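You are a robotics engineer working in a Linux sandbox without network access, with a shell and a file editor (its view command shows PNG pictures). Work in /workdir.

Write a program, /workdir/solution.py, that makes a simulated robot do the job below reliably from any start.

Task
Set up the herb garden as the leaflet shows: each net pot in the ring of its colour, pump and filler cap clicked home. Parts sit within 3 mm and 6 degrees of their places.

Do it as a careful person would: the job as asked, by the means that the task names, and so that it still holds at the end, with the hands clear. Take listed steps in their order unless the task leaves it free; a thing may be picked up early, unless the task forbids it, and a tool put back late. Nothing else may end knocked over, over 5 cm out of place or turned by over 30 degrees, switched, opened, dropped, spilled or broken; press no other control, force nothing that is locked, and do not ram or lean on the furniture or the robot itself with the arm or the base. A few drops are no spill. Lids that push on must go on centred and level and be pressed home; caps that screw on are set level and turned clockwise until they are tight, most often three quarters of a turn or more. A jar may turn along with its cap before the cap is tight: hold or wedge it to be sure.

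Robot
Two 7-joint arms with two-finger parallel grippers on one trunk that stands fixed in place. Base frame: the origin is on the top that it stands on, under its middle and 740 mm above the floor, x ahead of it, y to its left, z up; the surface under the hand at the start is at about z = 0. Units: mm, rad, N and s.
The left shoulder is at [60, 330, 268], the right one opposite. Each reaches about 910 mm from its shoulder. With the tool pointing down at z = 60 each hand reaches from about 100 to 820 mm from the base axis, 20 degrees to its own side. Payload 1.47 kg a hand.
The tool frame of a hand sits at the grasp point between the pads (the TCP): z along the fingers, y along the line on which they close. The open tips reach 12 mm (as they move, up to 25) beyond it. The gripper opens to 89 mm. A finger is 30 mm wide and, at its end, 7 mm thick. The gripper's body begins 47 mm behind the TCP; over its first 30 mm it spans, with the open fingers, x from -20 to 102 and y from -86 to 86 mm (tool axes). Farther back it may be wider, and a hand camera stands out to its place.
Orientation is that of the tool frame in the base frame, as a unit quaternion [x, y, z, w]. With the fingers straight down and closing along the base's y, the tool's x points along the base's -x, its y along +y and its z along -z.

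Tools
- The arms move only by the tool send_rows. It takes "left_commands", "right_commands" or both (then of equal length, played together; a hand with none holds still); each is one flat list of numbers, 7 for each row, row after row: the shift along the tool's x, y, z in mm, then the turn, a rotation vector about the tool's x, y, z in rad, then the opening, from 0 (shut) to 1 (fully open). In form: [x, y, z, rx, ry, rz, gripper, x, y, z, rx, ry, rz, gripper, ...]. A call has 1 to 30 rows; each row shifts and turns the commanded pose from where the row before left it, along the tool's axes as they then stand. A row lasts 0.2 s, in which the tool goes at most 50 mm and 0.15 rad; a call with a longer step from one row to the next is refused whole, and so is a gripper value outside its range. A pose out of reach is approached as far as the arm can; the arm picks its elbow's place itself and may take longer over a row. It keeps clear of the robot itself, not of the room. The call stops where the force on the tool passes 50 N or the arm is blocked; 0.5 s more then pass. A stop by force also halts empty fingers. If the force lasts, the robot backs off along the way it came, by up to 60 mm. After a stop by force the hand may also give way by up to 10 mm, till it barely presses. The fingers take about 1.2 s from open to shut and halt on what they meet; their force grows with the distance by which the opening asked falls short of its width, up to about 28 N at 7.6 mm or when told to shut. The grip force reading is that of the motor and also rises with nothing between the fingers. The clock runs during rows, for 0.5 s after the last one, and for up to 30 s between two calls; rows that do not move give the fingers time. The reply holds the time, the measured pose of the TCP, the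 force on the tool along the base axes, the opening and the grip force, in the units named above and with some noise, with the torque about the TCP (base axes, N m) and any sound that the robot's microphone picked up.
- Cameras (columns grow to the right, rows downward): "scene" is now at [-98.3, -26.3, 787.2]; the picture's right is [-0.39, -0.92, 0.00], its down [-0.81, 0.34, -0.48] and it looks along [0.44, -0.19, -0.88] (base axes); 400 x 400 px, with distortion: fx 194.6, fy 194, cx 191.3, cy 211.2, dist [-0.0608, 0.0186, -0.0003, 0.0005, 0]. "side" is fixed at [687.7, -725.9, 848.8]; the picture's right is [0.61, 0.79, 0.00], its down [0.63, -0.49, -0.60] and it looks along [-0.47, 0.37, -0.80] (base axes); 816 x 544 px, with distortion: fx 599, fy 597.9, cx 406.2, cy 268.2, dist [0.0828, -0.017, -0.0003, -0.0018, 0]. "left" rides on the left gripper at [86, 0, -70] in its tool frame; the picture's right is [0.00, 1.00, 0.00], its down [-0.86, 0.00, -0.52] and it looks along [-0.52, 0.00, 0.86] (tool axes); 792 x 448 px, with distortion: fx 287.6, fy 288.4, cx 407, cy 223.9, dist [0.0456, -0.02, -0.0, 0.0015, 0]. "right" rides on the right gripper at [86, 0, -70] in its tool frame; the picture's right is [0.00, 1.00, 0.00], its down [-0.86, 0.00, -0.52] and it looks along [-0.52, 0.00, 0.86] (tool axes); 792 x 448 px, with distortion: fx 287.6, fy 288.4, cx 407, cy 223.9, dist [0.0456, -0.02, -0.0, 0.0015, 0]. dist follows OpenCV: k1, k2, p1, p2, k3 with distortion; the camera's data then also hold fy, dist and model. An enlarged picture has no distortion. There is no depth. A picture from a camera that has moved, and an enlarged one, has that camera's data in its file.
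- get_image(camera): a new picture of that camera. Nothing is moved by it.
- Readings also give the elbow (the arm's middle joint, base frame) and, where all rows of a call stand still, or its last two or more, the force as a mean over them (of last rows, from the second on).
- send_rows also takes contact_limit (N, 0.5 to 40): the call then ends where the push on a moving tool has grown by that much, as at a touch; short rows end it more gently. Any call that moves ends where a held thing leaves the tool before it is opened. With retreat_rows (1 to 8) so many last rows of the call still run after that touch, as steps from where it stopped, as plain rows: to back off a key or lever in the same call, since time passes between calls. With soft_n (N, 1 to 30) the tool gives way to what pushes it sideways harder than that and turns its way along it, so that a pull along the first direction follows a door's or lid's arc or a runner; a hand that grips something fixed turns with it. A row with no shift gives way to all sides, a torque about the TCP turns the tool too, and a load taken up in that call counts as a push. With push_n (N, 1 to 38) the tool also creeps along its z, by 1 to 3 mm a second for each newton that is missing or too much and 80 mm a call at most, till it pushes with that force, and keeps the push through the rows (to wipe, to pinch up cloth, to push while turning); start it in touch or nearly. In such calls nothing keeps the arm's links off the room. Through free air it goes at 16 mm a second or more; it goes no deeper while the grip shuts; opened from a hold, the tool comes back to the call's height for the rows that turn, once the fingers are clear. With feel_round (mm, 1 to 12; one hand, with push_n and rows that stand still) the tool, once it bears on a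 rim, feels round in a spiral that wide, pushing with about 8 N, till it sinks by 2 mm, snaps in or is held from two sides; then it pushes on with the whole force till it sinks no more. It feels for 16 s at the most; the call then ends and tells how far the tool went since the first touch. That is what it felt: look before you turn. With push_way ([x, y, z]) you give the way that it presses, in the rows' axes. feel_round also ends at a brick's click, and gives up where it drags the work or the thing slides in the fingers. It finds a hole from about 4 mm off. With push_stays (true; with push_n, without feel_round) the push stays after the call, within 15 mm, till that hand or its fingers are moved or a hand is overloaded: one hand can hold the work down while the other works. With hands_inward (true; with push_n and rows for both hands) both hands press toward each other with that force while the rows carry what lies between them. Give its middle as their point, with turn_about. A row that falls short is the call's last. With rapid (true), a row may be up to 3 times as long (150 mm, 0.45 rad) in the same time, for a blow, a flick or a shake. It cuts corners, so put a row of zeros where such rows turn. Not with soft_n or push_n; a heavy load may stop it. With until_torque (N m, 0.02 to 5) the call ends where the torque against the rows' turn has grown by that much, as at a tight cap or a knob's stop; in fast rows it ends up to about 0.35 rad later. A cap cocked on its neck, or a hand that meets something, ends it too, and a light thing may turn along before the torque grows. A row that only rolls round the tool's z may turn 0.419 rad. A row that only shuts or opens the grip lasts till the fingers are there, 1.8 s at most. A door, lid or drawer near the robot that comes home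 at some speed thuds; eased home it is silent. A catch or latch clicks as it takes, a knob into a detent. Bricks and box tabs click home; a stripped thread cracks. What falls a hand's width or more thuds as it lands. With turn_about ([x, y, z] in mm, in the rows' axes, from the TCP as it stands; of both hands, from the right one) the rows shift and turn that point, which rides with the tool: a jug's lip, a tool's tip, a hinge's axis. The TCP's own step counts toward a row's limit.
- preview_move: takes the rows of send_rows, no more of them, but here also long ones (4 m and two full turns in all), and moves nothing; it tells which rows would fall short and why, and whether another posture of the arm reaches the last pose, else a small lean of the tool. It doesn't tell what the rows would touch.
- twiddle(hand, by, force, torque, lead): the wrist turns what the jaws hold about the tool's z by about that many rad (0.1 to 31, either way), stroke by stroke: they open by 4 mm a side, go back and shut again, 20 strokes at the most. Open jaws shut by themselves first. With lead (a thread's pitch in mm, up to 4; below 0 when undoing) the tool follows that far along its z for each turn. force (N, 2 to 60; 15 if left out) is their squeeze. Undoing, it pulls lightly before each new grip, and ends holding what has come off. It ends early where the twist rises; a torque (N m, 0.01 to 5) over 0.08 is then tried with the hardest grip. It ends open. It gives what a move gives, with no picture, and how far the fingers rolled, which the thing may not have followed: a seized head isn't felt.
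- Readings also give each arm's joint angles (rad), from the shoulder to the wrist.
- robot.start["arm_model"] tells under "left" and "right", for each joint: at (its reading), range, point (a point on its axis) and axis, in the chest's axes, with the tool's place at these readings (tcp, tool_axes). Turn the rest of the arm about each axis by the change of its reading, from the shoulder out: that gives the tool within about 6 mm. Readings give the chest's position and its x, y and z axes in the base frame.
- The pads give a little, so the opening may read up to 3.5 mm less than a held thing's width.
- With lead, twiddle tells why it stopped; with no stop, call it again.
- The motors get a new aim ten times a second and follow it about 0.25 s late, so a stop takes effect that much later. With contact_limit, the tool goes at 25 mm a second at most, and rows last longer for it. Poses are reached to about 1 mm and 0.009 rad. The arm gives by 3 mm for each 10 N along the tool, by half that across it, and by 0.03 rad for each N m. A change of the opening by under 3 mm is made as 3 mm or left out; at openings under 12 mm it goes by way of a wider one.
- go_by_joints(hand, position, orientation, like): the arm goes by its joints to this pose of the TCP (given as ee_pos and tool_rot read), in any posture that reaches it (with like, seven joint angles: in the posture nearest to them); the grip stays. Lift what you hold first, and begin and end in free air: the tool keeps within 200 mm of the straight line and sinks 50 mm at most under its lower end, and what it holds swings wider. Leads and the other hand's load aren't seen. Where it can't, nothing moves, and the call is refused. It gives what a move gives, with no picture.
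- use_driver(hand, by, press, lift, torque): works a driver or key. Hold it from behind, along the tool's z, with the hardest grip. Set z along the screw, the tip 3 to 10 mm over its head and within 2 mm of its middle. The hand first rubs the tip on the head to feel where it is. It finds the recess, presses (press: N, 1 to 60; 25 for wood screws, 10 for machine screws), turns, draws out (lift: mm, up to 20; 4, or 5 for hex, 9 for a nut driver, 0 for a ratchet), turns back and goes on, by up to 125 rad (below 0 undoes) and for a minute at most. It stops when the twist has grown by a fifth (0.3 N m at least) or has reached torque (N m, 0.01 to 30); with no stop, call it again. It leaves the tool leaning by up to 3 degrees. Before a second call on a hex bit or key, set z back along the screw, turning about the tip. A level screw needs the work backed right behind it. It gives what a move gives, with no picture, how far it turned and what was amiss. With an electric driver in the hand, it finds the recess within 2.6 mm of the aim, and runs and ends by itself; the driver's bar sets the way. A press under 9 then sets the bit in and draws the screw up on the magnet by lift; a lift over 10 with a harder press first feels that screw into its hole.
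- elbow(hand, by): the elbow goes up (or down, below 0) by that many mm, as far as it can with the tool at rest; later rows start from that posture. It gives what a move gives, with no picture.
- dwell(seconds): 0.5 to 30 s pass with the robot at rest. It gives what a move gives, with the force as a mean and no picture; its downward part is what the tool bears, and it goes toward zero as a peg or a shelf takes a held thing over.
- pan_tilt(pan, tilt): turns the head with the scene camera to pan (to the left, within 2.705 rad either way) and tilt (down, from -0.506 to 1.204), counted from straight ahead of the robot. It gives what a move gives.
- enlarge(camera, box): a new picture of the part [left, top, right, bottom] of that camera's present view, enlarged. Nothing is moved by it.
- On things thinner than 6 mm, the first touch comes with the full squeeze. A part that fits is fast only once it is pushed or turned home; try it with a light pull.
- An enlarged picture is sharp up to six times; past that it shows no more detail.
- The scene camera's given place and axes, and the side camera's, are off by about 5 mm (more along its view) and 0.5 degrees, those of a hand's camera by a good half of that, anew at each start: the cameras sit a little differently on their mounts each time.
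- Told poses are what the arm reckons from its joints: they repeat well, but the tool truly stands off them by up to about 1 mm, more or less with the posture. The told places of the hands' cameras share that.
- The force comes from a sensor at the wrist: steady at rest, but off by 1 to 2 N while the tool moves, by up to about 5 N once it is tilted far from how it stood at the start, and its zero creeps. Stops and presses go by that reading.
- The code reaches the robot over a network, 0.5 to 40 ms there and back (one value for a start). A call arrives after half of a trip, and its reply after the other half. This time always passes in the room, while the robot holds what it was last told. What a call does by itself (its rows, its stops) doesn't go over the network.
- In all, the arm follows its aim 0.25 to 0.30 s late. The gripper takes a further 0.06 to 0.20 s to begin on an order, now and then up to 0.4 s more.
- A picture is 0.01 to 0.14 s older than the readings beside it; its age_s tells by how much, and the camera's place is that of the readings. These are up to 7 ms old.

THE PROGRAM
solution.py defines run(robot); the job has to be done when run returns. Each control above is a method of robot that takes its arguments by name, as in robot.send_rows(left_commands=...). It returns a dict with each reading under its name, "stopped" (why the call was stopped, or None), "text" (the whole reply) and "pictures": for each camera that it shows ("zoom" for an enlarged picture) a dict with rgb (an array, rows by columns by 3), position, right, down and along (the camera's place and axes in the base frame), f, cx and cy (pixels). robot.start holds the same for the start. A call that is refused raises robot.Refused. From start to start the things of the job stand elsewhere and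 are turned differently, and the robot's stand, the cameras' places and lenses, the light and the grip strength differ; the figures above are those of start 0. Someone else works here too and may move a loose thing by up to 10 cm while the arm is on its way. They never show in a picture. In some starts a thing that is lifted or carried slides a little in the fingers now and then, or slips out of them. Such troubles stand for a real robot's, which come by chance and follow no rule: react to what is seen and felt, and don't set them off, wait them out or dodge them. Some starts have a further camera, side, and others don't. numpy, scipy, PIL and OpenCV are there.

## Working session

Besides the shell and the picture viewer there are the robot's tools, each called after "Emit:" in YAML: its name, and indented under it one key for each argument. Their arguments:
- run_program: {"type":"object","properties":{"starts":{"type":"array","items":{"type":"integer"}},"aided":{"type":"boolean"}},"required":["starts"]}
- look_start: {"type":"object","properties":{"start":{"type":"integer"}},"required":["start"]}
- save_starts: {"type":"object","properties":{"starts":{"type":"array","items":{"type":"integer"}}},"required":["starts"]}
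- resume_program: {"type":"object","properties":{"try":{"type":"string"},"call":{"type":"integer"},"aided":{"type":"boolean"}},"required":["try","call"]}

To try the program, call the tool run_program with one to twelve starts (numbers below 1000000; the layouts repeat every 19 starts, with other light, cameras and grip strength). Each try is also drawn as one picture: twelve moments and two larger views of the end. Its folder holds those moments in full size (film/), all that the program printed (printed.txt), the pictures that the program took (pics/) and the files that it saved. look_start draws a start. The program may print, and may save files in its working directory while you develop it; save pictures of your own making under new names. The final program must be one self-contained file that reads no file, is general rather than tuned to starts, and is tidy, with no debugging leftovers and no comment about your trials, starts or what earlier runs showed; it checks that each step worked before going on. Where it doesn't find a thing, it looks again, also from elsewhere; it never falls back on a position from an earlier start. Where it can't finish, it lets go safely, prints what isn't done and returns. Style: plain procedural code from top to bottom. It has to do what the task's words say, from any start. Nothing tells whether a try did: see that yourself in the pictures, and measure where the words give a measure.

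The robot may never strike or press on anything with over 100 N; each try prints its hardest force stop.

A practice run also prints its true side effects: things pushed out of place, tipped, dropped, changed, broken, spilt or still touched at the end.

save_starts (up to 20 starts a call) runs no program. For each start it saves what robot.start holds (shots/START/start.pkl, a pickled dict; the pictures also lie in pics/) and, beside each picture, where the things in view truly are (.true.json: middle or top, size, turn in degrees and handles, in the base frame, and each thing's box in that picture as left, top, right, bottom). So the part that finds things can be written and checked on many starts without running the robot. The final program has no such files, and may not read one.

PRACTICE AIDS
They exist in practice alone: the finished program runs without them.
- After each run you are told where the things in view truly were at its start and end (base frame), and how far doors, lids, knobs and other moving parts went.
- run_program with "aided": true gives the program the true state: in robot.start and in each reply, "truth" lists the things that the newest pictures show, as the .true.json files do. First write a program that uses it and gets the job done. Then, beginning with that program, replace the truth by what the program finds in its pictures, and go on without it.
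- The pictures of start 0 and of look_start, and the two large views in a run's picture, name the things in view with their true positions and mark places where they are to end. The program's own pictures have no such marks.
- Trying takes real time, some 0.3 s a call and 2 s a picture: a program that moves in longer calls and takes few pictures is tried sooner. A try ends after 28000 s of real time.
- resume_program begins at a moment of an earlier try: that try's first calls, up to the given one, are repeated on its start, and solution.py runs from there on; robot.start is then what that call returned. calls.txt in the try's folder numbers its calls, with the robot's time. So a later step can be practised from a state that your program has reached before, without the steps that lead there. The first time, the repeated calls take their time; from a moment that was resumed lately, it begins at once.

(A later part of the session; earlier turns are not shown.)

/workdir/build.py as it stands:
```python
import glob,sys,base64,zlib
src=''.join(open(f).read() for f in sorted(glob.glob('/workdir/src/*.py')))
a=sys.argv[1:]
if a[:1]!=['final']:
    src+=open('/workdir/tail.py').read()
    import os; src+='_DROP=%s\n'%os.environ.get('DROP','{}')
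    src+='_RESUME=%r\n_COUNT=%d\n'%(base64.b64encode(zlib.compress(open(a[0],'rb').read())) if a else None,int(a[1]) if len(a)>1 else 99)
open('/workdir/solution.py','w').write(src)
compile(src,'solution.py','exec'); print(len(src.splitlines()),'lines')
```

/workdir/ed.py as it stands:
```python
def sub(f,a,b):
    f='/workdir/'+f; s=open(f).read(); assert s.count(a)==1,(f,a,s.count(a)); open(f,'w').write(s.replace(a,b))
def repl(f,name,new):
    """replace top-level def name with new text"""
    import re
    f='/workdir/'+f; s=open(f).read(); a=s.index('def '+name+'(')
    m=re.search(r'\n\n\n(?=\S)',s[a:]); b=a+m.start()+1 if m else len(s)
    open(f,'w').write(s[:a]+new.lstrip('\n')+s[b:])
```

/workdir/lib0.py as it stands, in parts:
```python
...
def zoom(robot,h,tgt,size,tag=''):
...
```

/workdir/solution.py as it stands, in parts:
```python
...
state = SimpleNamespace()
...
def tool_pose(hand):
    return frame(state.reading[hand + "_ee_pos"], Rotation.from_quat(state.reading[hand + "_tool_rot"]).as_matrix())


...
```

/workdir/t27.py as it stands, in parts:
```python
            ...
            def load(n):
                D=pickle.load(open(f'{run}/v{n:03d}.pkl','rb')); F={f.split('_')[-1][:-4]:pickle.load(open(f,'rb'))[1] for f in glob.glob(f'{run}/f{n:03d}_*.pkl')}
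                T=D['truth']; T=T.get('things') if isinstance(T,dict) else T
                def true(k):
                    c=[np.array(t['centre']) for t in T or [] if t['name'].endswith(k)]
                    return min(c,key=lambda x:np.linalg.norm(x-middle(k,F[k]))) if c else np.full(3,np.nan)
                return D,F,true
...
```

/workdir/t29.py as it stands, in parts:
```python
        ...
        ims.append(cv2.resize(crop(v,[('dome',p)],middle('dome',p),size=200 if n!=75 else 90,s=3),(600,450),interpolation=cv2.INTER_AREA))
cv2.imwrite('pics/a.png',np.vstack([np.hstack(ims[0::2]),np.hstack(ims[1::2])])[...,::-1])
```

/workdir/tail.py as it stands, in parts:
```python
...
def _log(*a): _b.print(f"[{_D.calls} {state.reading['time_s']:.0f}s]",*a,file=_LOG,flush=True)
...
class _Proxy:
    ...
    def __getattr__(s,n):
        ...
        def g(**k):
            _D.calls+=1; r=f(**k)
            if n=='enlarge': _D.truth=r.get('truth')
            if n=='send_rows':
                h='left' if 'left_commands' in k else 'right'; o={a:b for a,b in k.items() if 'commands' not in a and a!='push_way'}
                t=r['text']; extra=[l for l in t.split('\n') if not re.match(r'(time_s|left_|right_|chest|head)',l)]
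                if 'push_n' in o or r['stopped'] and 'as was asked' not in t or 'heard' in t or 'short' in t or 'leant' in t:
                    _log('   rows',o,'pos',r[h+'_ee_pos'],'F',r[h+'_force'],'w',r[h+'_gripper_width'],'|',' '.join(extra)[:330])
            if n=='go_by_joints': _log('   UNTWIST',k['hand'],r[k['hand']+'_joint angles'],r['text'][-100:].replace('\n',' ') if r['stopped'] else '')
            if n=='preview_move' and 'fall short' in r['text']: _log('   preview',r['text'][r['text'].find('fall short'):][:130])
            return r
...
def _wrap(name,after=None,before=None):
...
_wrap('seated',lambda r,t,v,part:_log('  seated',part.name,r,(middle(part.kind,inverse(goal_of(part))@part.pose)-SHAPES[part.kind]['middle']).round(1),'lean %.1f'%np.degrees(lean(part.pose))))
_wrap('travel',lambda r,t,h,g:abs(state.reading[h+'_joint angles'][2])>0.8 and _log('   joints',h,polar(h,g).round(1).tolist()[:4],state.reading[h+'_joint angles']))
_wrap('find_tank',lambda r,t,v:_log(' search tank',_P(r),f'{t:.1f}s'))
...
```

Emit:
run_program:
  starts: [48,49,50,51,52,53,54,55,56,57]

```text
start 48: the program ran to its end; ended at 1001 s after 724 calls; force stops 0; side effects: none; picture: runs/040_start48/film.png
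truly, at the start (base frame, mm): red level float middle [322.0, -67.0, 43.0], turned 170.0 degrees; planting deck middle [198.0, 514.0, 32.0], turned -97.0 degrees; green net pot middle [89.0, -183.0, 22.0], turned 69.0 degrees; seed plug middle [345.0, -26.0, 35.0], turned -90.0 degrees; clear dome middle [270.0, -26.0, 26.0], turned -90.0 degrees; purple net pot middle [180.0, -46.0, 30.0], turned 90.0 degrees; seed plug middle [429.0, -163.0, 35.0], turned -65.0 degrees; clear dome middle [270.0, -102.0, 26.0], turned -90.0 degrees; yellow net pot middle [190.0, -254.0, 30.0], turned -90.0 degrees; seed plug middle [327.0, -154.0, 35.0], turned 69.0 degrees; clear dome middle [270.0, -178.0, 26.0], turned -90.0 degrees; orange net pot middle [135.0, 52.0, 22.0], turned -68.0 degrees; seed plug middle [417.0, -273.0, 35.0], turned -48.0 degrees; clear dome middle [291.0, -282.0, 26.0], turned 78.0 degrees; lamp post middle [379.0, 389.0, 93.0], turned -97.0 degrees; grow lamp middle [407.0, 552.0, 28.0], turned -108.0 degrees
truly, at the end (base frame, mm): red level float middle [225.0, 270.0, 43.0], turned -82.0 degrees; planting deck middle [257.0, 170.0, 68.0], turned -90.0 degrees; green net pot middle [275.0, 253.0, 49.0], turned 60.0 degrees; seed plug middle [274.0, 85.0, 57.0], turned -52.0 degrees; clear dome middle [275.0, 142.0, 79.0], turned -92.0 degrees; purple net pot middle [275.0, 198.0, 49.0], turned 109.0 degrees; seed plug middle [275.0, 253.0, 57.0], turned -37.0 degrees; clear dome middle [274.0, 198.0, 79.0], turned -78.0 degrees; yellow net pot middle [275.0, 141.0, 49.0], turned -48.0 degrees; seed plug middle [274.0, 198.0, 57.0], turned 109.0 degrees; clear dome middle [275.0, 253.0, 79.0], turned -62.0 degrees; orange net pot middle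 [275.0, 86.0, 49.0], turned -29.0 degrees; seed plug middle [274.0, 141.0, 57.0], turned 10.0 degrees; clear dome middle [275.0, 86.0, 79.0], turned 124.0 degrees; lamp post middle [328.0, 169.0, 105.0], turned -90.0 degrees; grow lamp middle [295.0, 169.0, 184.0], turned -90.0 degrees
no hand can get at the pump
the right hand did not arrive (out of reach)
the pump is not to be seen between the fingers
the deck has slipped out
the green pot has slipped out
the lamp is not where it was
The herb garden is set up.

start 49: the program ran to its end; ended at 693 s after 534 calls; force stops 0; side effects: none; picture: runs/040_start49/film.png
truly, at the start (base frame, mm): red level float middle [465.0, -152.0, 43.0], turned -90.0 degrees; planting deck middle [240.0, 454.0, 32.0], turned -100.0 degrees; green net pot middle [148.0, -228.0, 22.0], turned -76.0 degrees; seed plug middle [395.0, -76.0, 35.0], turned -90.0 degrees; clear dome middle [320.0, -76.0, 26.0], turned -90.0 degrees; purple net pot middle [169.0, -89.0, 17.0], turned 61.0 degrees; seed plug middle [395.0, -152.0, 35.0], turned -90.0 degrees; clear dome middle [320.0, -152.0, 26.0], turned -90.0 degrees; yellow net pot middle [240.0, -304.0, 30.0], turned -90.0 degrees; seed plug middle [395.0, -228.0, 35.0], turned -90.0 degrees; clear dome middle [320.0, -228.0, 26.0], turned -90.0 degrees; orange net pot middle [168.0, -1.0, 22.0], turned -6.0 degrees; seed plug middle [464.0, -285.0, 35.0], turned -67.0 degrees; clear dome middle [324.0, -327.0, 26.0], turned 166.0 degrees; lamp post middle [415.0, 322.0, 93.0], turned -100.0 degrees; grow lamp middle [415.0, 486.0, 29.0], turned -67.0 degrees
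truly, at the end (base frame, mm): red level float middle [275.0, 220.0, 43.0], turned -85.0 degrees; planting deck middle [308.0, 121.0, 68.0], turned -90.0 degrees; green net pot middle [325.0, 204.0, 49.0], turned -83.0 degrees; seed plug middle [326.0, 93.0, 57.0], turned -58.0 degrees; clear dome middle [325.0, 92.0, 79.0], turned -93.0 degrees; purple net pot middle [326.0, 149.0, 49.0], turned -70.0 degrees; seed plug middle [325.0, 149.0, 57.0], turned -45.0 degrees; clear dome middle [325.0, 148.0, 79.0], turned -64.0 degrees; yellow net pot middle [325.0, 92.0, 49.0], turned -21.0 degrees; seed plug middle [326.0, 204.0, 57.0], turned -55.0 degrees; clear dome middle [326.0, 204.0, 79.0], turned -64.0 degrees; orange net pot middle [325.0, 36.0, 49.0], turned 30.0 degrees; seed plug middle [326.0, 37.0, 57.0], turned -27.0 degrees; clear dome middle [325.0, 36.0, 79.0], turned -136.0 degrees; lamp post middle [378.0, 120.0, 105.0], turned -90.0 degrees; grow lamp middle [345.0, 120.0, 184.0], turned -90.0 degrees
The herb garden is set up.

start 50: the program ran to its end; ended at 826 s after 651 calls; force stops 0; side effects: none; picture: runs/040_start50/film.png
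truly, at the start (base frame, mm): red level float middle [481.0, -464.0, 43.0], turned 44.0 degrees; planting deck middle [262.0, 143.0, 32.0], turned -95.0 degrees; green net pot middle [240.0, -528.0, 30.0], turned -90.0 degrees; seed plug middle [425.0, -438.0, 35.0], turned 84.0 degrees; clear dome middle [310.0, -361.0, 26.0], turned 29.0 degrees; purple net pot middle [205.0, -299.0, 22.0], turned 173.0 degrees; seed plug middle [471.0, -568.0, 35.0], turned 94.0 degrees; clear dome middle [320.0, -452.0, 26.0], turned -90.0 degrees; yellow net pot middle [103.0, -597.0, 22.0], turned -146.0 degrees; seed plug middle [393.0, -563.0, 35.0], turned -105.0 degrees; clear dome middle [320.0, -528.0, 26.0], turned -90.0 degrees; orange net pot middle [123.0, -404.0, 22.0], turned -29.0 degrees; seed plug middle [465.0, -673.0, 13.0], turned 12.0 degrees; clear dome middle [320.0, -604.0, 26.0], turned -90.0 degrees; lamp post middle [447.0, 25.0, 93.0], turned -95.0 degrees; grow lamp middle [447.0, 220.0, 27.0], turned -80.0 degrees
truly, at the end (base frame, mm): red level float middle [275.0, -80.0, 43.0], turned 57.0 degrees; planting deck middle [308.0, -180.0, 68.0], turned -90.0 degrees; green net pot middle [326.0, -96.0, 49.0], turned -20.0 degrees; seed plug middle [325.0, -265.0, 57.0], turned 105.0 degrees; clear dome middle [326.0, -265.0, 79.0], turned 167.0 degrees; purple net pot middle [325.0, -153.0, 49.0], turned 145.0 degrees; seed plug middle [325.0, -208.0, 57.0], turned 143.0 degrees; clear dome middle [326.0, -208.0, 79.0], turned -5.0 degrees; yellow net pot middle [326.0, -208.0, 49.0], turned 25.0 degrees; seed plug middle [326.0, -153.0, 57.0], turned -47.0 degrees; clear dome middle [325.0, -153.0, 79.0], turned 21.0 degrees; orange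 net pot middle [325.0, -264.0, 49.0], turned 93.0 degrees; seed plug middle [325.0, -96.0, 57.0], turned -111.0 degrees; clear dome middle [325.0, -96.0, 79.0], turned 10.0 degrees; lamp post middle [379.0, -181.0, 105.0], turned -180.0 degrees; grow lamp middle [345.0, -181.0, 184.0], turned -90.0 degrees
the left hand has no free way
the dome 1 has slipped out
The herb garden is set up.

start 51: the program ran to its end; ended at 783 s after 644 calls; force stops 0; side effects: none; picture: runs/040_start51/film.png
truly, at the start (base frame, mm): red level float middle [465.0, -452.0, 43.0], turned -90.0 degrees; planting deck middle [234.0, 123.0, 32.0], turned -95.0 degrees; green net pot middle [240.0, -528.0, 30.0], turned -90.0 degrees; seed plug middle [414.0, -406.0, 35.0], turned 167.0 degrees; clear dome middle [320.0, -376.0, 26.0], turned -90.0 degrees; purple net pot middle [255.0, -347.0, 30.0], turned -165.0 degrees; seed plug middle [372.0, -351.0, 35.0], turned -178.0 degrees; clear dome middle [320.0, -452.0, 26.0], turned -90.0 degrees; yellow net pot middle [71.0, -596.0, 22.0], turned 150.0 degrees; seed plug middle [428.0, -519.0, 35.0], turned 150.0 degrees; clear dome middle [320.0, -528.0, 26.0], turned -90.0 degrees; orange net pot middle [152.0, -447.0, 22.0], turned -24.0 degrees; seed plug middle [296.0, -620.0, 35.0], turned -176.0 degrees; clear dome middle [473.0, -601.0, 26.0], turned 65.0 degrees; lamp post middle [420.0, 7.0, 93.0], turned -95.0 degrees; grow lamp middle [372.0, 111.0, 28.0], turned -95.0 degrees
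truly, at the end (base frame, mm): red level float middle [275.0, -79.0, 43.0], turned -73.0 degrees; planting deck middle [308.0, -179.0, 68.0], turned -90.0 degrees; green net pot middle [326.0, -95.0, 49.0], turned -18.0 degrees; seed plug middle [326.0, -207.0, 57.0], turned -149.0 degrees; clear dome middle [326.0, -207.0, 79.0], turned 29.0 degrees; purple net pot middle [325.0, -152.0, 49.0], turned -128.0 degrees; seed plug middle [326.0, -151.0, 57.0], turned -119.0 degrees; clear dome middle [326.0, -152.0, 79.0], turned 7.0 degrees; yellow net pot middle [326.0, -207.0, 49.0], turned -74.0 degrees; seed plug middle [326.0, -263.0, 57.0], turned -176.0 degrees; clear dome middle [326.0, -95.0, 79.0], turned -9.0 degrees; orange net pot middle [326.0, -263.0, 49.0], turned 94.0 degrees; seed plug middle [326.0, -95.0, 57.0], turned -80.0 degrees; clear dome middle [326.0, -263.0, 79.0], turned 164.0 degrees; lamp post middle [378.0, -179.0, 105.0], turned 180.0 degrees; grow lamp middle [345.0, -179.0, 184.0], turned -90.0 degrees
the pump has slipped out
the pump has slipped out
The herb garden is set up.

start 52: the program ran to its end; ended at 699 s after 567 calls; force stops 0; side effects: none; picture: runs/040_start52/film.png
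truly, at the start (base frame, mm): red level float middle [467.0, -67.0, 43.0], turned -92.0 degrees; planting deck middle [241.0, 438.0, 32.0], turned -99.0 degrees; green net pot middle [240.0, -228.0, 30.0], turned -90.0 degrees; seed plug middle [395.0, -76.0, 35.0], turned -90.0 degrees; clear dome middle [320.0, -76.0, 26.0], turned -90.0 degrees; purple net pot middle [240.0, -76.0, 30.0], turned -90.0 degrees; seed plug middle [395.0, -152.0, 35.0], turned -90.0 degrees; clear dome middle [320.0, -152.0, 26.0], turned -90.0 degrees; yellow net pot middle [168.0, -254.0, 17.0], turned 93.0 degrees; seed plug middle [395.0, -228.0, 35.0], turned -90.0 degrees; clear dome middle [320.0, -228.0, 26.0], turned -90.0 degrees; orange net pot middle [180.0, -125.0, 22.0], turned 7.0 degrees; seed plug middle [491.0, -331.0, 35.0], turned 72.0 degrees; clear dome middle [336.0, -332.0, 26.0], turned -133.0 degrees; lamp post middle [418.0, 309.0, 93.0], turned -99.0 degrees; grow lamp middle [377.0, 416.0, 28.0], turned -99.0 degrees
truly, at the end (base frame, mm): red level float middle [275.0, 220.0, 43.0], turned -35.0 degrees; planting deck middle [308.0, 120.0, 68.0], turned -90.0 degrees; green net pot middle [326.0, 204.0, 49.0], turned -55.0 degrees; seed plug middle [325.0, 93.0, 57.0], turned -55.0 degrees; clear dome middle [326.0, 93.0, 79.0], turned -87.0 degrees; purple net pot middle [326.0, 148.0, 49.0], turned -122.0 degrees; seed plug middle [326.0, 204.0, 57.0], turned -56.0 degrees; clear dome middle [325.0, 204.0, 79.0], turned -82.0 degrees; yellow net pot middle [326.0, 92.0, 49.0], turned 63.0 degrees; seed plug middle [325.0, 36.0, 57.0], turned -43.0 degrees; clear dome middle [325.0, 148.0, 79.0], turned -38.0 degrees; orange net pot middle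 [325.0, 36.0, 49.0], turned 30.0 degrees; seed plug middle [326.0, 148.0, 57.0], turned 123.0 degrees; clear dome middle [326.0, 36.0, 79.0], turned -59.0 degrees; lamp post middle [378.0, 120.0, 105.0], turned -90.0 degrees; grow lamp middle [345.0, 120.0, 184.0], turned -90.0 degrees
The herb garden is set up.

start 53: the program ran to its end; ended at 791 s after 592 calls; force stops 0; side effects: none; picture: runs/040_start53/film.png
truly, at the start (base frame, mm): red level float middle [465.0, -322.0, 43.0], turned 54.0 degrees; planting deck middle [259.0, 220.0, 32.0], turned -92.0 degrees; green net pot middle [243.0, -448.0, 30.0], turned 58.0 degrees; seed plug middle [395.0, -276.0, 35.0], turned -90.0 degrees; clear dome middle [320.0, -276.0, 26.0], turned -90.0 degrees; purple net pot middle [253.0, -303.0, 30.0], turned -72.0 degrees; seed plug middle [423.0, -393.0, 35.0], turned -165.0 degrees; clear dome middle [320.0, -352.0, 26.0], turned -90.0 degrees; yellow net pot middle [132.0, -499.0, 22.0], turned 108.0 degrees; seed plug middle [476.0, -391.0, 35.0], turned 86.0 degrees; clear dome middle [320.0, -428.0, 26.0], turned -90.0 degrees; orange net pot middle [170.0, -234.0, 22.0], turned 174.0 degrees; seed plug middle [483.0, -568.0, 13.0], turned 170.0 degrees; clear dome middle [351.0, -517.0, 26.0], turned -172.0 degrees; lamp post middle [449.0, 112.0, 93.0], turned -92.0 degrees; grow lamp middle [468.0, 271.0, 26.0], turned -40.0 degrees
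truly, at the end (base frame, mm): red level float middle [276.0, 20.0, 43.0], turned 65.0 degrees; planting deck middle [308.0, -79.0, 68.0], turned -90.0 degrees; green net pot middle [325.0, 4.0, 49.0], turned 111.0 degrees; seed plug middle [326.0, -107.0, 57.0], turned -51.0 degrees; clear dome middle [325.0, -52.0, 79.0], turned -77.0 degrees; purple net pot middle [326.0, -52.0, 49.0], turned 15.0 degrees; seed plug middle [325.0, 4.0, 57.0], turned -102.0 degrees; clear dome middle [325.0, -107.0, 79.0], turned -21.0 degrees; yellow net pot middle [325.0, -107.0, 49.0], turned -136.0 degrees; seed plug middle [326.0, -163.0, 57.0], turned 128.0 degrees; clear dome middle [325.0, 5.0, 79.0], turned -7.0 degrees; orange net pot middle [325.0, -163.0, 49.0], turned -158.0 degrees; seed plug middle [326.0, -52.0, 57.0], turned -166.0 degrees; clear dome middle [326.0, -163.0, 79.0], turned -79.0 degrees; lamp post middle [379.0, -80.0, 105.0], turned 180.0 degrees; grow lamp middle [345.0, -79.0, 184.0], turned -90.0 degrees
The herb garden is set up.

start 54: the program ran to its end; ended at 761 s after 585 calls; force stops 0; side effects: none; picture: runs/040_start54/film.png
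truly, at the start (base frame, mm): red level float middle [438.0, -130.0, 43.0], turned 16.0 degrees; planting deck middle [212.0, 426.0, 32.0], turned -86.0 degrees; green net pot middle [69.0, -225.0, 22.0], turned 61.0 degrees; seed plug middle [335.0, -100.0, 35.0], turned 173.0 degrees; clear dome middle [270.0, -76.0, 26.0], turned -90.0 degrees; purple net pot middle [116.0, -53.0, 17.0], turned 95.0 degrees; seed plug middle [345.0, -152.0, 35.0], turned -90.0 degrees; clear dome middle [270.0, -152.0, 26.0], turned -90.0 degrees; yellow net pot middle [190.0, -304.0, 30.0], turned -90.0 degrees; seed plug middle [405.0, -273.0, 35.0], turned -105.0 degrees; clear dome middle [270.0, -228.0, 26.0], turned -90.0 degrees; orange net pot middle [206.0, -188.0, 30.0], turned 157.0 degrees; seed plug middle [345.0, -304.0, 35.0], turned -90.0 degrees; clear dome middle [276.0, -334.0, 26.0], turned -98.0 degrees; lamp post middle [414.0, 339.0, 93.0], turned -86.0 degrees; grow lamp middle [350.0, 435.0, 28.0], turned -86.0 degrees
truly, at the end (base frame, mm): red level float middle [225.0, 220.0, 43.0], turned 69.0 degrees; planting deck middle [258.0, 120.0, 68.0], turned -90.0 degrees; green net pot middle [276.0, 204.0, 49.0], turned 25.0 degrees; seed plug middle [277.0, 149.0, 57.0], turned -128.0 degrees; clear dome middle [276.0, 204.0, 79.0], turned -91.0 degrees; purple net pot middle [276.0, 149.0, 49.0], turned 99.0 degrees; seed plug middle [275.0, 204.0, 57.0], turned -105.0 degrees; clear dome middle [276.0, 148.0, 79.0], turned -60.0 degrees; yellow net pot middle [276.0, 92.0, 49.0], turned -6.0 degrees; seed plug middle [277.0, 93.0, 57.0], turned -46.0 degrees; clear dome middle [275.0, 93.0, 79.0], turned -49.0 degrees; orange net pot middle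 [276.0, 36.0, 49.0], turned 163.0 degrees; seed plug middle [276.0, 37.0, 57.0], turned -38.0 degrees; clear dome middle [276.0, 37.0, 79.0], turned -39.0 degrees; lamp post middle [329.0, 120.0, 105.0], turned -90.0 degrees; grow lamp middle [295.0, 119.0, 184.0], turned -90.0 degrees
The herb garden is set up.

start 55: the program ran to its end; ended at 888 s after 664 calls; force stops 0; side effects: none; picture: runs/040_start55/film.png
truly, at the start (base frame, mm): red level float middle [303.0, -41.0, 43.0], turned 89.0 degrees; planting deck middle [221.0, 475.0, 32.0], turned -90.0 degrees; green net pot middle [119.0, -167.0, 22.0], turned -12.0 degrees; seed plug middle [345.0, -26.0, 35.0], turned -90.0 degrees; clear dome middle [280.0, -100.0, 26.0], turned -16.0 degrees; purple net pot middle [150.0, 243.0, 22.0], turned -102.0 degrees; seed plug middle [371.0, -94.0, 35.0], turned 163.0 degrees; clear dome middle [438.0, -205.0, 26.0], turned 0.0 degrees; yellow net pot middle [163.0, -244.0, 30.0], turned 38.0 degrees; seed plug middle [361.0, -149.0, 35.0], turned 19.0 degrees; clear dome middle [280.0, -189.0, 26.0], turned -1.0 degrees; orange net pot middle [123.0, -84.0, 17.0], turned -118.0 degrees; seed plug middle [404.0, -276.0, 35.0], turned 19.0 degrees; clear dome middle [270.0, -254.0, 26.0], turned -90.0 degrees; lamp post middle [417.0, 376.0, 93.0], turned -90.0 degrees; grow lamp middle [414.0, 503.0, 27.0], turned -141.0 degrees
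truly, at the end (base frame, mm): red level float middle [225.0, 271.0, 43.0], turned 70.0 degrees; planting deck middle [257.0, 170.0, 68.0], turned -90.0 degrees; green net pot middle [275.0, 254.0, 49.0], turned -80.0 degrees; seed plug middle [276.0, 198.0, 57.0], turned -68.0 degrees; clear dome middle [276.0, 254.0, 79.0], turned 5.0 degrees; purple net pot middle [276.0, 198.0, 49.0], turned -139.0 degrees; seed plug middle [276.0, 254.0, 57.0], turned -121.0 degrees; clear dome middle [275.0, 86.0, 79.0], turned 8.0 degrees; yellow net pot middle [275.0, 142.0, 49.0], turned 82.0 degrees; seed plug middle [275.0, 142.0, 57.0], turned 40.0 degrees; clear dome middle [276.0, 198.0, 79.0], turned 15.0 degrees; orange net pot middle [274.0, 86.0, 49.0], turned 151.0 degrees; seed plug middle [275.0, 86.0, 57.0], turned 59.0 degrees; clear dome middle [276.0, 142.0, 79.0], turned -44.0 degrees; lamp post middle [328.0, 170.0, 105.0], turned -90.0 degrees; grow lamp middle [295.0, 170.0, 184.0], turned -90.0 degrees
the left hand did not arrive (out of reach)
the left hand did not arrive (out of reach)
the left hand did not arrive (out of reach)
The herb garden is set up.

start 56: the program ran to its end; ended at 836 s after 691 calls; force stops 0; side effects: none; picture: runs/040_start56/film.png
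truly, at the start (base frame, mm): red level float middle [489.0, -194.0, 43.0], turned -117.0 degrees; planting deck middle [238.0, 420.0, 32.0], turned -105.0 degrees; green net pot middle [227.0, -279.0, 30.0], turned 81.0 degrees; seed plug middle [395.0, -126.0, 35.0], turned -90.0 degrees; clear dome middle [320.0, -126.0, 26.0], turned -90.0 degrees; purple net pot middle [240.0, -126.0, 30.0], turned -90.0 degrees; seed plug middle [406.0, -225.0, 35.0], turned 132.0 degrees; clear dome middle [320.0, -202.0, 26.0], turned -90.0 degrees; yellow net pot middle [213.0, -353.0, 30.0], turned -107.0 degrees; seed plug middle [395.0, -278.0, 35.0], turned -90.0 degrees; clear dome middle [320.0, -278.0, 26.0], turned -90.0 degrees; orange net pot middle [172.0, -182.0, 22.0], turned -72.0 degrees; seed plug middle [302.0, -341.0, 35.0], turned -116.0 degrees; clear dome middle [451.0, -358.0, 26.0], turned -10.0 degrees; lamp post middle [400.0, 272.0, 93.0], turned -105.0 degrees; grow lamp middle [395.0, 462.0, 28.0], turned -90.0 degrees
truly, at the end (base frame, mm): red level float middle [275.0, 169.0, 43.0], turned -30.0 degrees; planting deck middle [308.0, 70.0, 68.0], turned -90.0 degrees; green net pot middle [325.0, 154.0, 49.0], turned 3.0 degrees; seed plug middle [326.0, 42.0, 57.0], turned -54.0 degrees; clear dome middle [325.0, 155.0, 79.0], turned -92.0 degrees; purple net pot middle [325.0, 99.0, 49.0], turned -36.0 degrees; seed plug middle [327.0, -13.0, 57.0], turned 162.0 degrees; clear dome middle [326.0, 99.0, 79.0], turned -68.0 degrees; yellow net pot middle [326.0, 42.0, 49.0], turned -118.0 degrees; seed plug middle [326.0, 98.0, 57.0], turned -99.0 degrees; clear dome middle [326.0, -14.0, 79.0], turned -38.0 degrees; orange net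 pot middle [326.0, -14.0, 49.0], turned -39.0 degrees; seed plug middle [325.0, 155.0, 57.0], turned -47.0 degrees; clear dome middle [326.0, 42.0, 79.0], turned 61.0 degrees; lamp post middle [378.0, 69.0, 105.0], turned -90.0 degrees; grow lamp middle [345.0, 69.0, 184.0], turned -90.0 degrees
the fingers met something on the way to the green pot
the fingers met something on the way to the green pot
the fingers met something on the way to the green pot
the fingers met something on the way to the green pot
the fingers met something on the way to the green pot
the left hand did not arrive (out of reach)
the left hand has no free way
the fingers met something on the way to the orange pot
the fingers met something on the way to the orange pot
the fingers met something on the way to the orange pot
the fingers met something on the way to the orange pot
The herb garden is set up.

start 57: the program ran to its end; ended at 860 s after 722 calls; force stops 0; side effects: none; picture: runs/040_start57/film.png
truly, at the start (base frame, mm): red level float middle [463.0, -563.0, 43.0], turned -177.0 degrees; planting deck middle [234.0, 116.0, 32.0], turned -91.0 degrees; green net pot middle [240.0, -528.0, 30.0], turned -90.0 degrees; seed plug middle [395.0, -376.0, 35.0], turned -90.0 degrees; clear dome middle [320.0, -376.0, 26.0], turned -90.0 degrees; purple net pot middle [203.0, -300.0, 22.0], turned -4.0 degrees; seed plug middle [395.0, -452.0, 35.0], turned -90.0 degrees; clear dome middle [320.0, -452.0, 26.0], turned -90.0 degrees; yellow net pot middle [84.0, -568.0, 22.0], turned -175.0 degrees; seed plug middle [395.0, -528.0, 35.0], turned -90.0 degrees; clear dome middle [320.0, -528.0, 26.0], turned -90.0 degrees; orange net pot middle [151.0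, -450.0, 22.0], turned 162.0 degrees; seed plug middle [427.0, -616.0, 35.0], turned 32.0 degrees; clear dome middle [320.0, -604.0, 26.0], turned -90.0 degrees; lamp post middle [427.0, 11.0, 93.0], turned -91.0 degrees; grow lamp middle [372.0, 113.0, 28.0], turned -91.0 degrees
truly, at the end (base frame, mm): red level float middle [275.0, -82.0, 43.0], turned -145.0 degrees; planting deck middle [309.0, -181.0, 68.0], turned -90.0 degrees; green net pot middle [326.0, -96.0, 49.0], turned -22.0 degrees; seed plug middle [327.0, -153.0, 57.0], turned -50.0 degrees; clear dome middle [326.0, -153.0, 79.0], turned 34.0 degrees; purple net pot middle [326.0, -153.0, 49.0], turned 83.0 degrees; seed plug middle [326.0, -96.0, 57.0], turned -18.0 degrees; clear dome middle [327.0, -265.0, 79.0], turned -8.0 degrees; yellow net pot middle [327.0, -209.0, 49.0], turned -1.0 degrees; seed plug middle [326.0, -209.0, 57.0], turned -37.0 degrees; clear dome middle [327.0, -209.0, 79.0], turned 17.0 degrees; orange net pot middle [327.0, -265.0, 49.0], turned 6.0 degrees; seed plug middle [326.0, -265.0, 57.0], turned 81.0 degrees; clear dome middle [326.0, -97.0, 79.0], turned 5.0 degrees; lamp post middle [379.0, -181.0, 105.0], turned -90.0 degrees; grow lamp middle [346.0, -181.0, 184.0], turned -90.0 degrees
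the deck has slipped out
the left hand has no free way
the orange pot has slipped out
The herb garden is set up.
```

View /workdir/runs/040_start56/film.png

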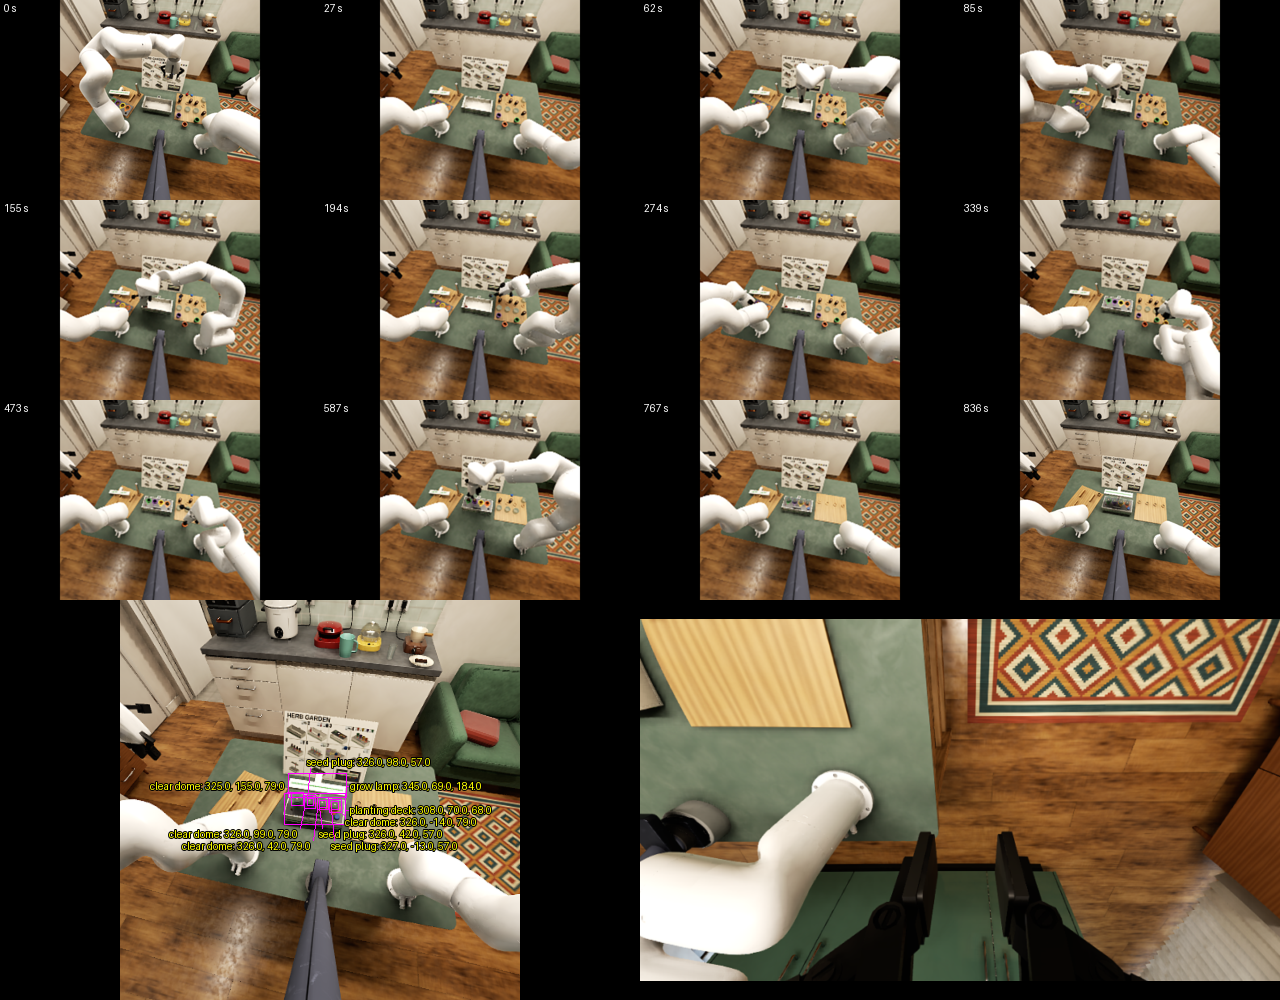

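```bash
cd /workdir; ls runs/040_start56 runs/040_start56/film; ls runs/040_start56/pics | wc -l; head -5 runs/040_start56/calls.txt | cut -c1-300; for s in 48 49 50 51 52 53 54 55 56 57; do echo $s $(grep -o -i "snap\|pop\|thud\|leant" runs/040_start$s/calls.txt | tr '\n' ' '); done
```

```text
runs/040_start56:
calls.txt
film
film.png
pics
printed.txt
solution.py

runs/040_start56/film:
00_0s.png
01_27s.png
02_62s.png
03_85s.png
04_155s.png
05_194s.png
06_274s.png
07_339s.png
08_473s.png
09_587s.png
10_767s.png
11_836s.png
216
1 2.0 s send_rows
2 4.0 s send_rows
3 4.0 s preview_move
4 8.3 s send_rows
5 8.4 s preview_move
48
49
50
51
52
53
54
55
56
57
```

```bash
cd /workdir; ls runs/040_start56/pics | tr '\n' ' ' | cut -c1-700; echo; cat runs/040_start56/pics/$(ls runs/040_start56/pics | grep json | tail -1) | cut -c1-600; sed -n '200,215p' runs/040_start56/calls.txt; cat runs/040_start56/printed.txt | head -3
```

```text
000_left.json 000_left.png 000_right.json 000_right.png 000_scene.json 000_scene.png 000_side.json 000_side.png 008_zoom.json 008_zoom.png 012_zoom.json 012_zoom.png 015_zoom.json 015_zoom.png 019_zoom.json 019_zoom.png 022_zoom.json 022_zoom.png 025_zoom.json 025_zoom.png 031_zoom.json 031_zoom.png 034_zoom.json 034_zoom.png 038_zoom.json 038_zoom.png 041_zoom.json 041_zoom.png 044_zoom.json 044_zoom.png 048_zoom.json 048_zoom.png 052_zoom.json 052_zoom.png 056_zoom.json 056_zoom.png 059_zoom.json 059_zoom.png 063_zoom.json 063_zoom.png 066_zoom.json 066_zoom.png 070_zoom.json 070_zoom.png 073_zoom.json 073_zoom.png 077_zoom.json 077_zoom.png 084_zoom.json 084_zoom.png 087_zoom.json 087_zoo

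{"position": [447.0, 71.4, 362.3], "right": [0.0127, -0.9999, 0.0108], "down": [-0.8624, -0.0055, 0.5061], "along": [-0.506, -0.0156, -0.8624], "f": 440.5, "cx": 394.5, "cy": 328.0, "age_s": 0.017}
200 275.8 s preview_move
201 276.2 s preview_move
202 282.7 s send_rows
203 283.7 s send_rows
204 283.7 s enlarge
205 285.1 s send_rows
206 286.1 s send_rows
207 287.2 s send_rows
208 287.2 s enlarge
209 288.2 s send_rows
210 289.7 s send_rows
211 291.1 s send_rows
212 292.6 s send_rows
213 292.7 s enlarge
214 295.6 s preview_move
215 299.5 s send_rows
the fingers met something on the way to the green pot
the fingers met something on the way to the green pot
the fingers met something on the way to the green pot
```

```bash
cd /workdir; cat > chk.py <<'E'
# chk.py RUN start:tankx,tanky ... -> pump and cap crops
import sys,json,glob,numpy as np,cv2
def crop(f,p,r,size=200):
    c=json.load(open(f)); im=cv2.imread(f[:-4]+'png'); d=np.array(p)-c['position']
    z=d@c['along']
    if z<50: return None,z
    u,v=c['cx']+c['f']*(d@c['right'])/z,c['cy']+c['f']*(d@c['down'])/z; h=c['f']*r/z
    if not(h*.5<u<im.shape[1]-h*.5 and h*.5<v<im.shape[0]-h*.5): return None,z
    M=np.array([[size/2/h,0,size/2-u*size/2/h],[0,size/2/h,size/2-v*size/2/h]])
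    return cv2.warpAffine(im,M,(size,size),flags=cv2.INTER_CUBIC),z
cols=[]
for a in sys.argv[2:]:
    s,t=a.split(':'); t=np.array([*map(float,t.split(',')),0])
    F=sorted(glob.glob(f'runs/{sys.argv[1]}_start{s}/pics/*zoom.json'))
    pump=cap=None
    for f in F[28:]:
        im,z=crop(f,t+(-32,-50,28),42); fl,_=crop(f,t+(-32,100,28),14,40)
        if im is not None and fl is not None and ((fl[...,2]>1.8*fl[...,1].astype(float))&(fl[...,2]>60)).mean()>.22: pump=(im,f)
    for f in F[-22:]:
        im,z=crop(f,t+(-33,-100,66),30)
        if im is not None:
            b=((im[...,0]>1.4*im[...,2].astype(float))&(im[...,0]>70)).mean()
            if b>.08 and (cap is None or z<cap[2]+60): cap=(im,f,z)
    col=[]
    for x in(pump,cap):
        im=np.zeros((200,200,3),np.uint8) if x is None else x[0].copy()
        cv2.putText(im,f"{s} {x and x[1][-13:-10]}",(3,16),0,.55,(255,0,255),2); col.append(im)
    cols.append(np.vstack(col))
while len(cols)%5: cols.append(0*cols[0])
cv2.imwrite('pics/a.png',np.vstack([np.hstack(cols[k:k+5]) for k in range(0,len(cols),5)]))
E
python chk.py 040 48:257,170 49:307,120 50:307,-180 51:307,-179 52:307,120 53:308,-80 54:257,120 55:257,170 56:307,70 57:307,-181
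```

```text
(no output)
```

View /workdir/pics/a.png

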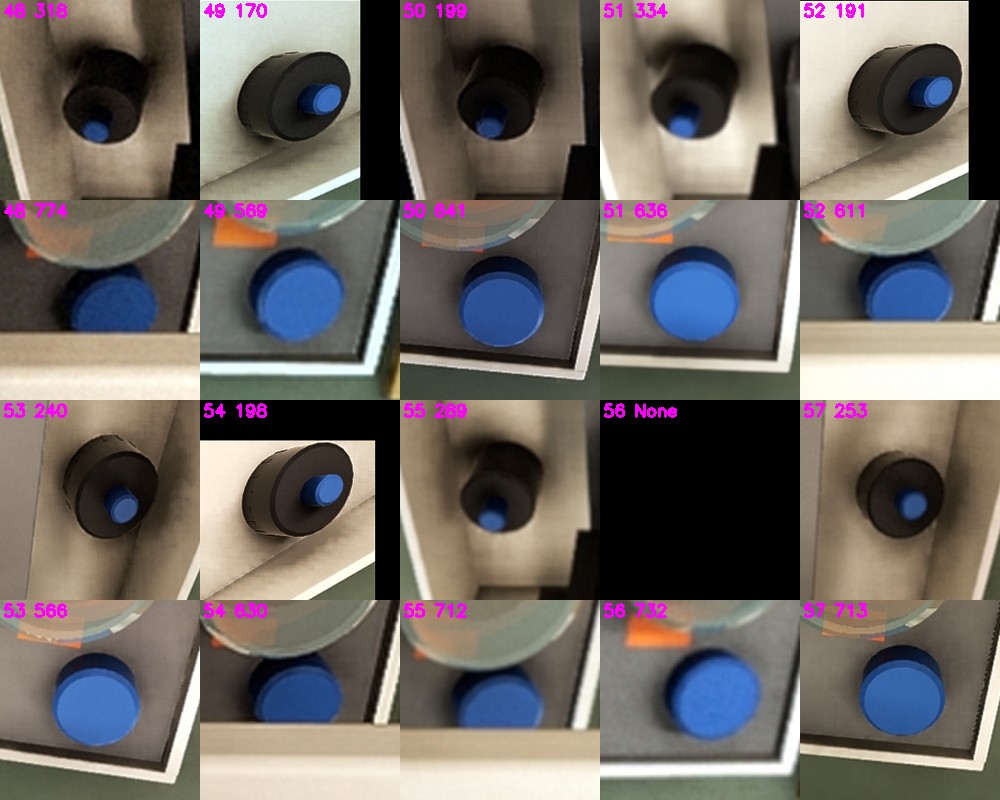

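```bash
cd /workdir; cat > sheet.py <<'E'
# sheet.py RUNDIR from to -> contact sheet of pics numbered from..to
import sys,glob,cv2,numpy as np
F=[f for f in sorted(glob.glob(f'runs/{sys.argv[1]}/pics/*zoom.png')) if int(sys.argv[2])<=int(f.split('/')[-1].split('_')[0])<=int(sys.argv[3])]
W=int(sys.argv[4]) if len(sys.argv)>4 else 300; n=1500//W
ims=[]
for f in F:
    im=cv2.resize(cv2.imread(f),(W,W*448//792),interpolation=cv2.INTER_AREA); cv2.putText(im,f.split('/')[-1][:4],(3,16),0,.55,(255,0,255),2); ims.append(im)
while len(ims)%n: ims.append(0*ims[0])
cv2.imwrite('pics/a.png',np.vstack([np.hstack(ims[k:k+n]) for k in range(0,len(ims),n)]))
E
python sheet.py 040_start56 150 470
```

```text
(no output)
```

View /workdir/pics/a.png

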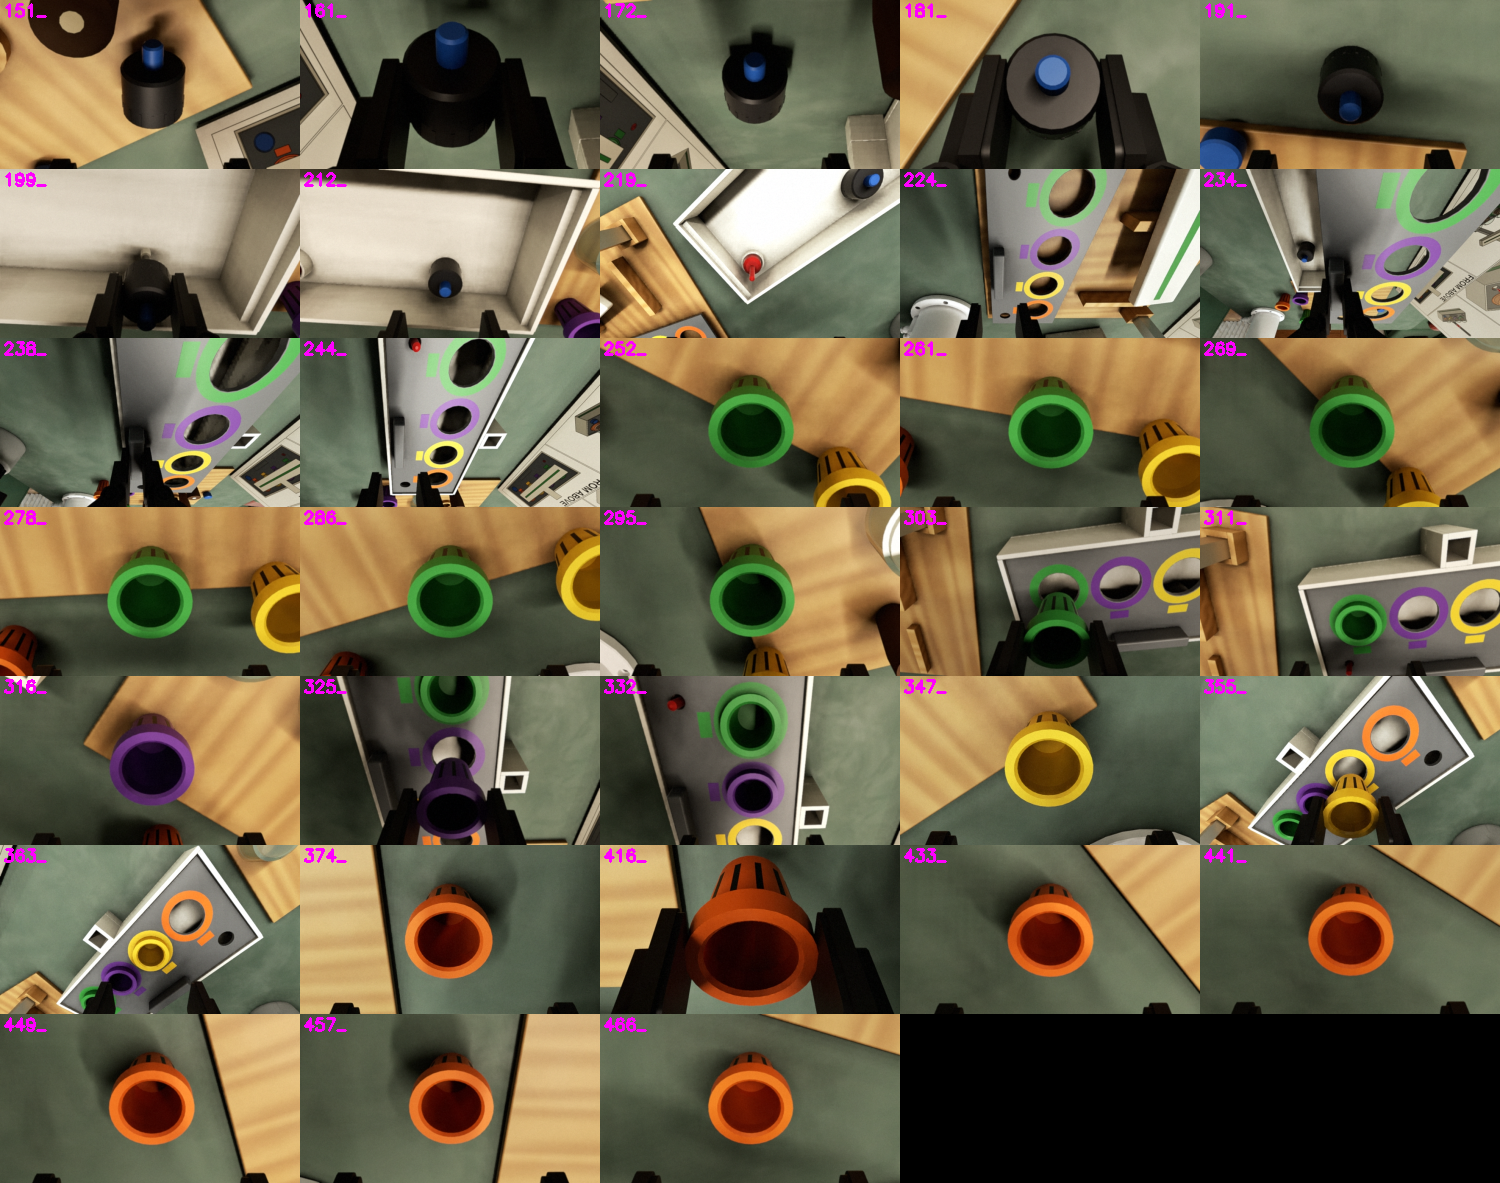

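```bash
cd /workdir; cp solution.py final_v1.py; python - <<'E'
from ed import sub
sub('tail.py',"if 'push_n' in o or r['stopped'] and","if 'push_n' in o or r['stopped'] and o.get('contact_limit')==5 or r['stopped'] and")
sub('tail.py',"_wrap('travel',","_wrap('check_closely',lambda r,t,h,part:_log('   at',h,tool_pose(h)[:3,3].round(1),'F',state.reading[h+'_force'],'j',state.reading[h+'_joint angles']))\n_wrap('travel',")
E
python build.py
```

```text
1895 lines
```

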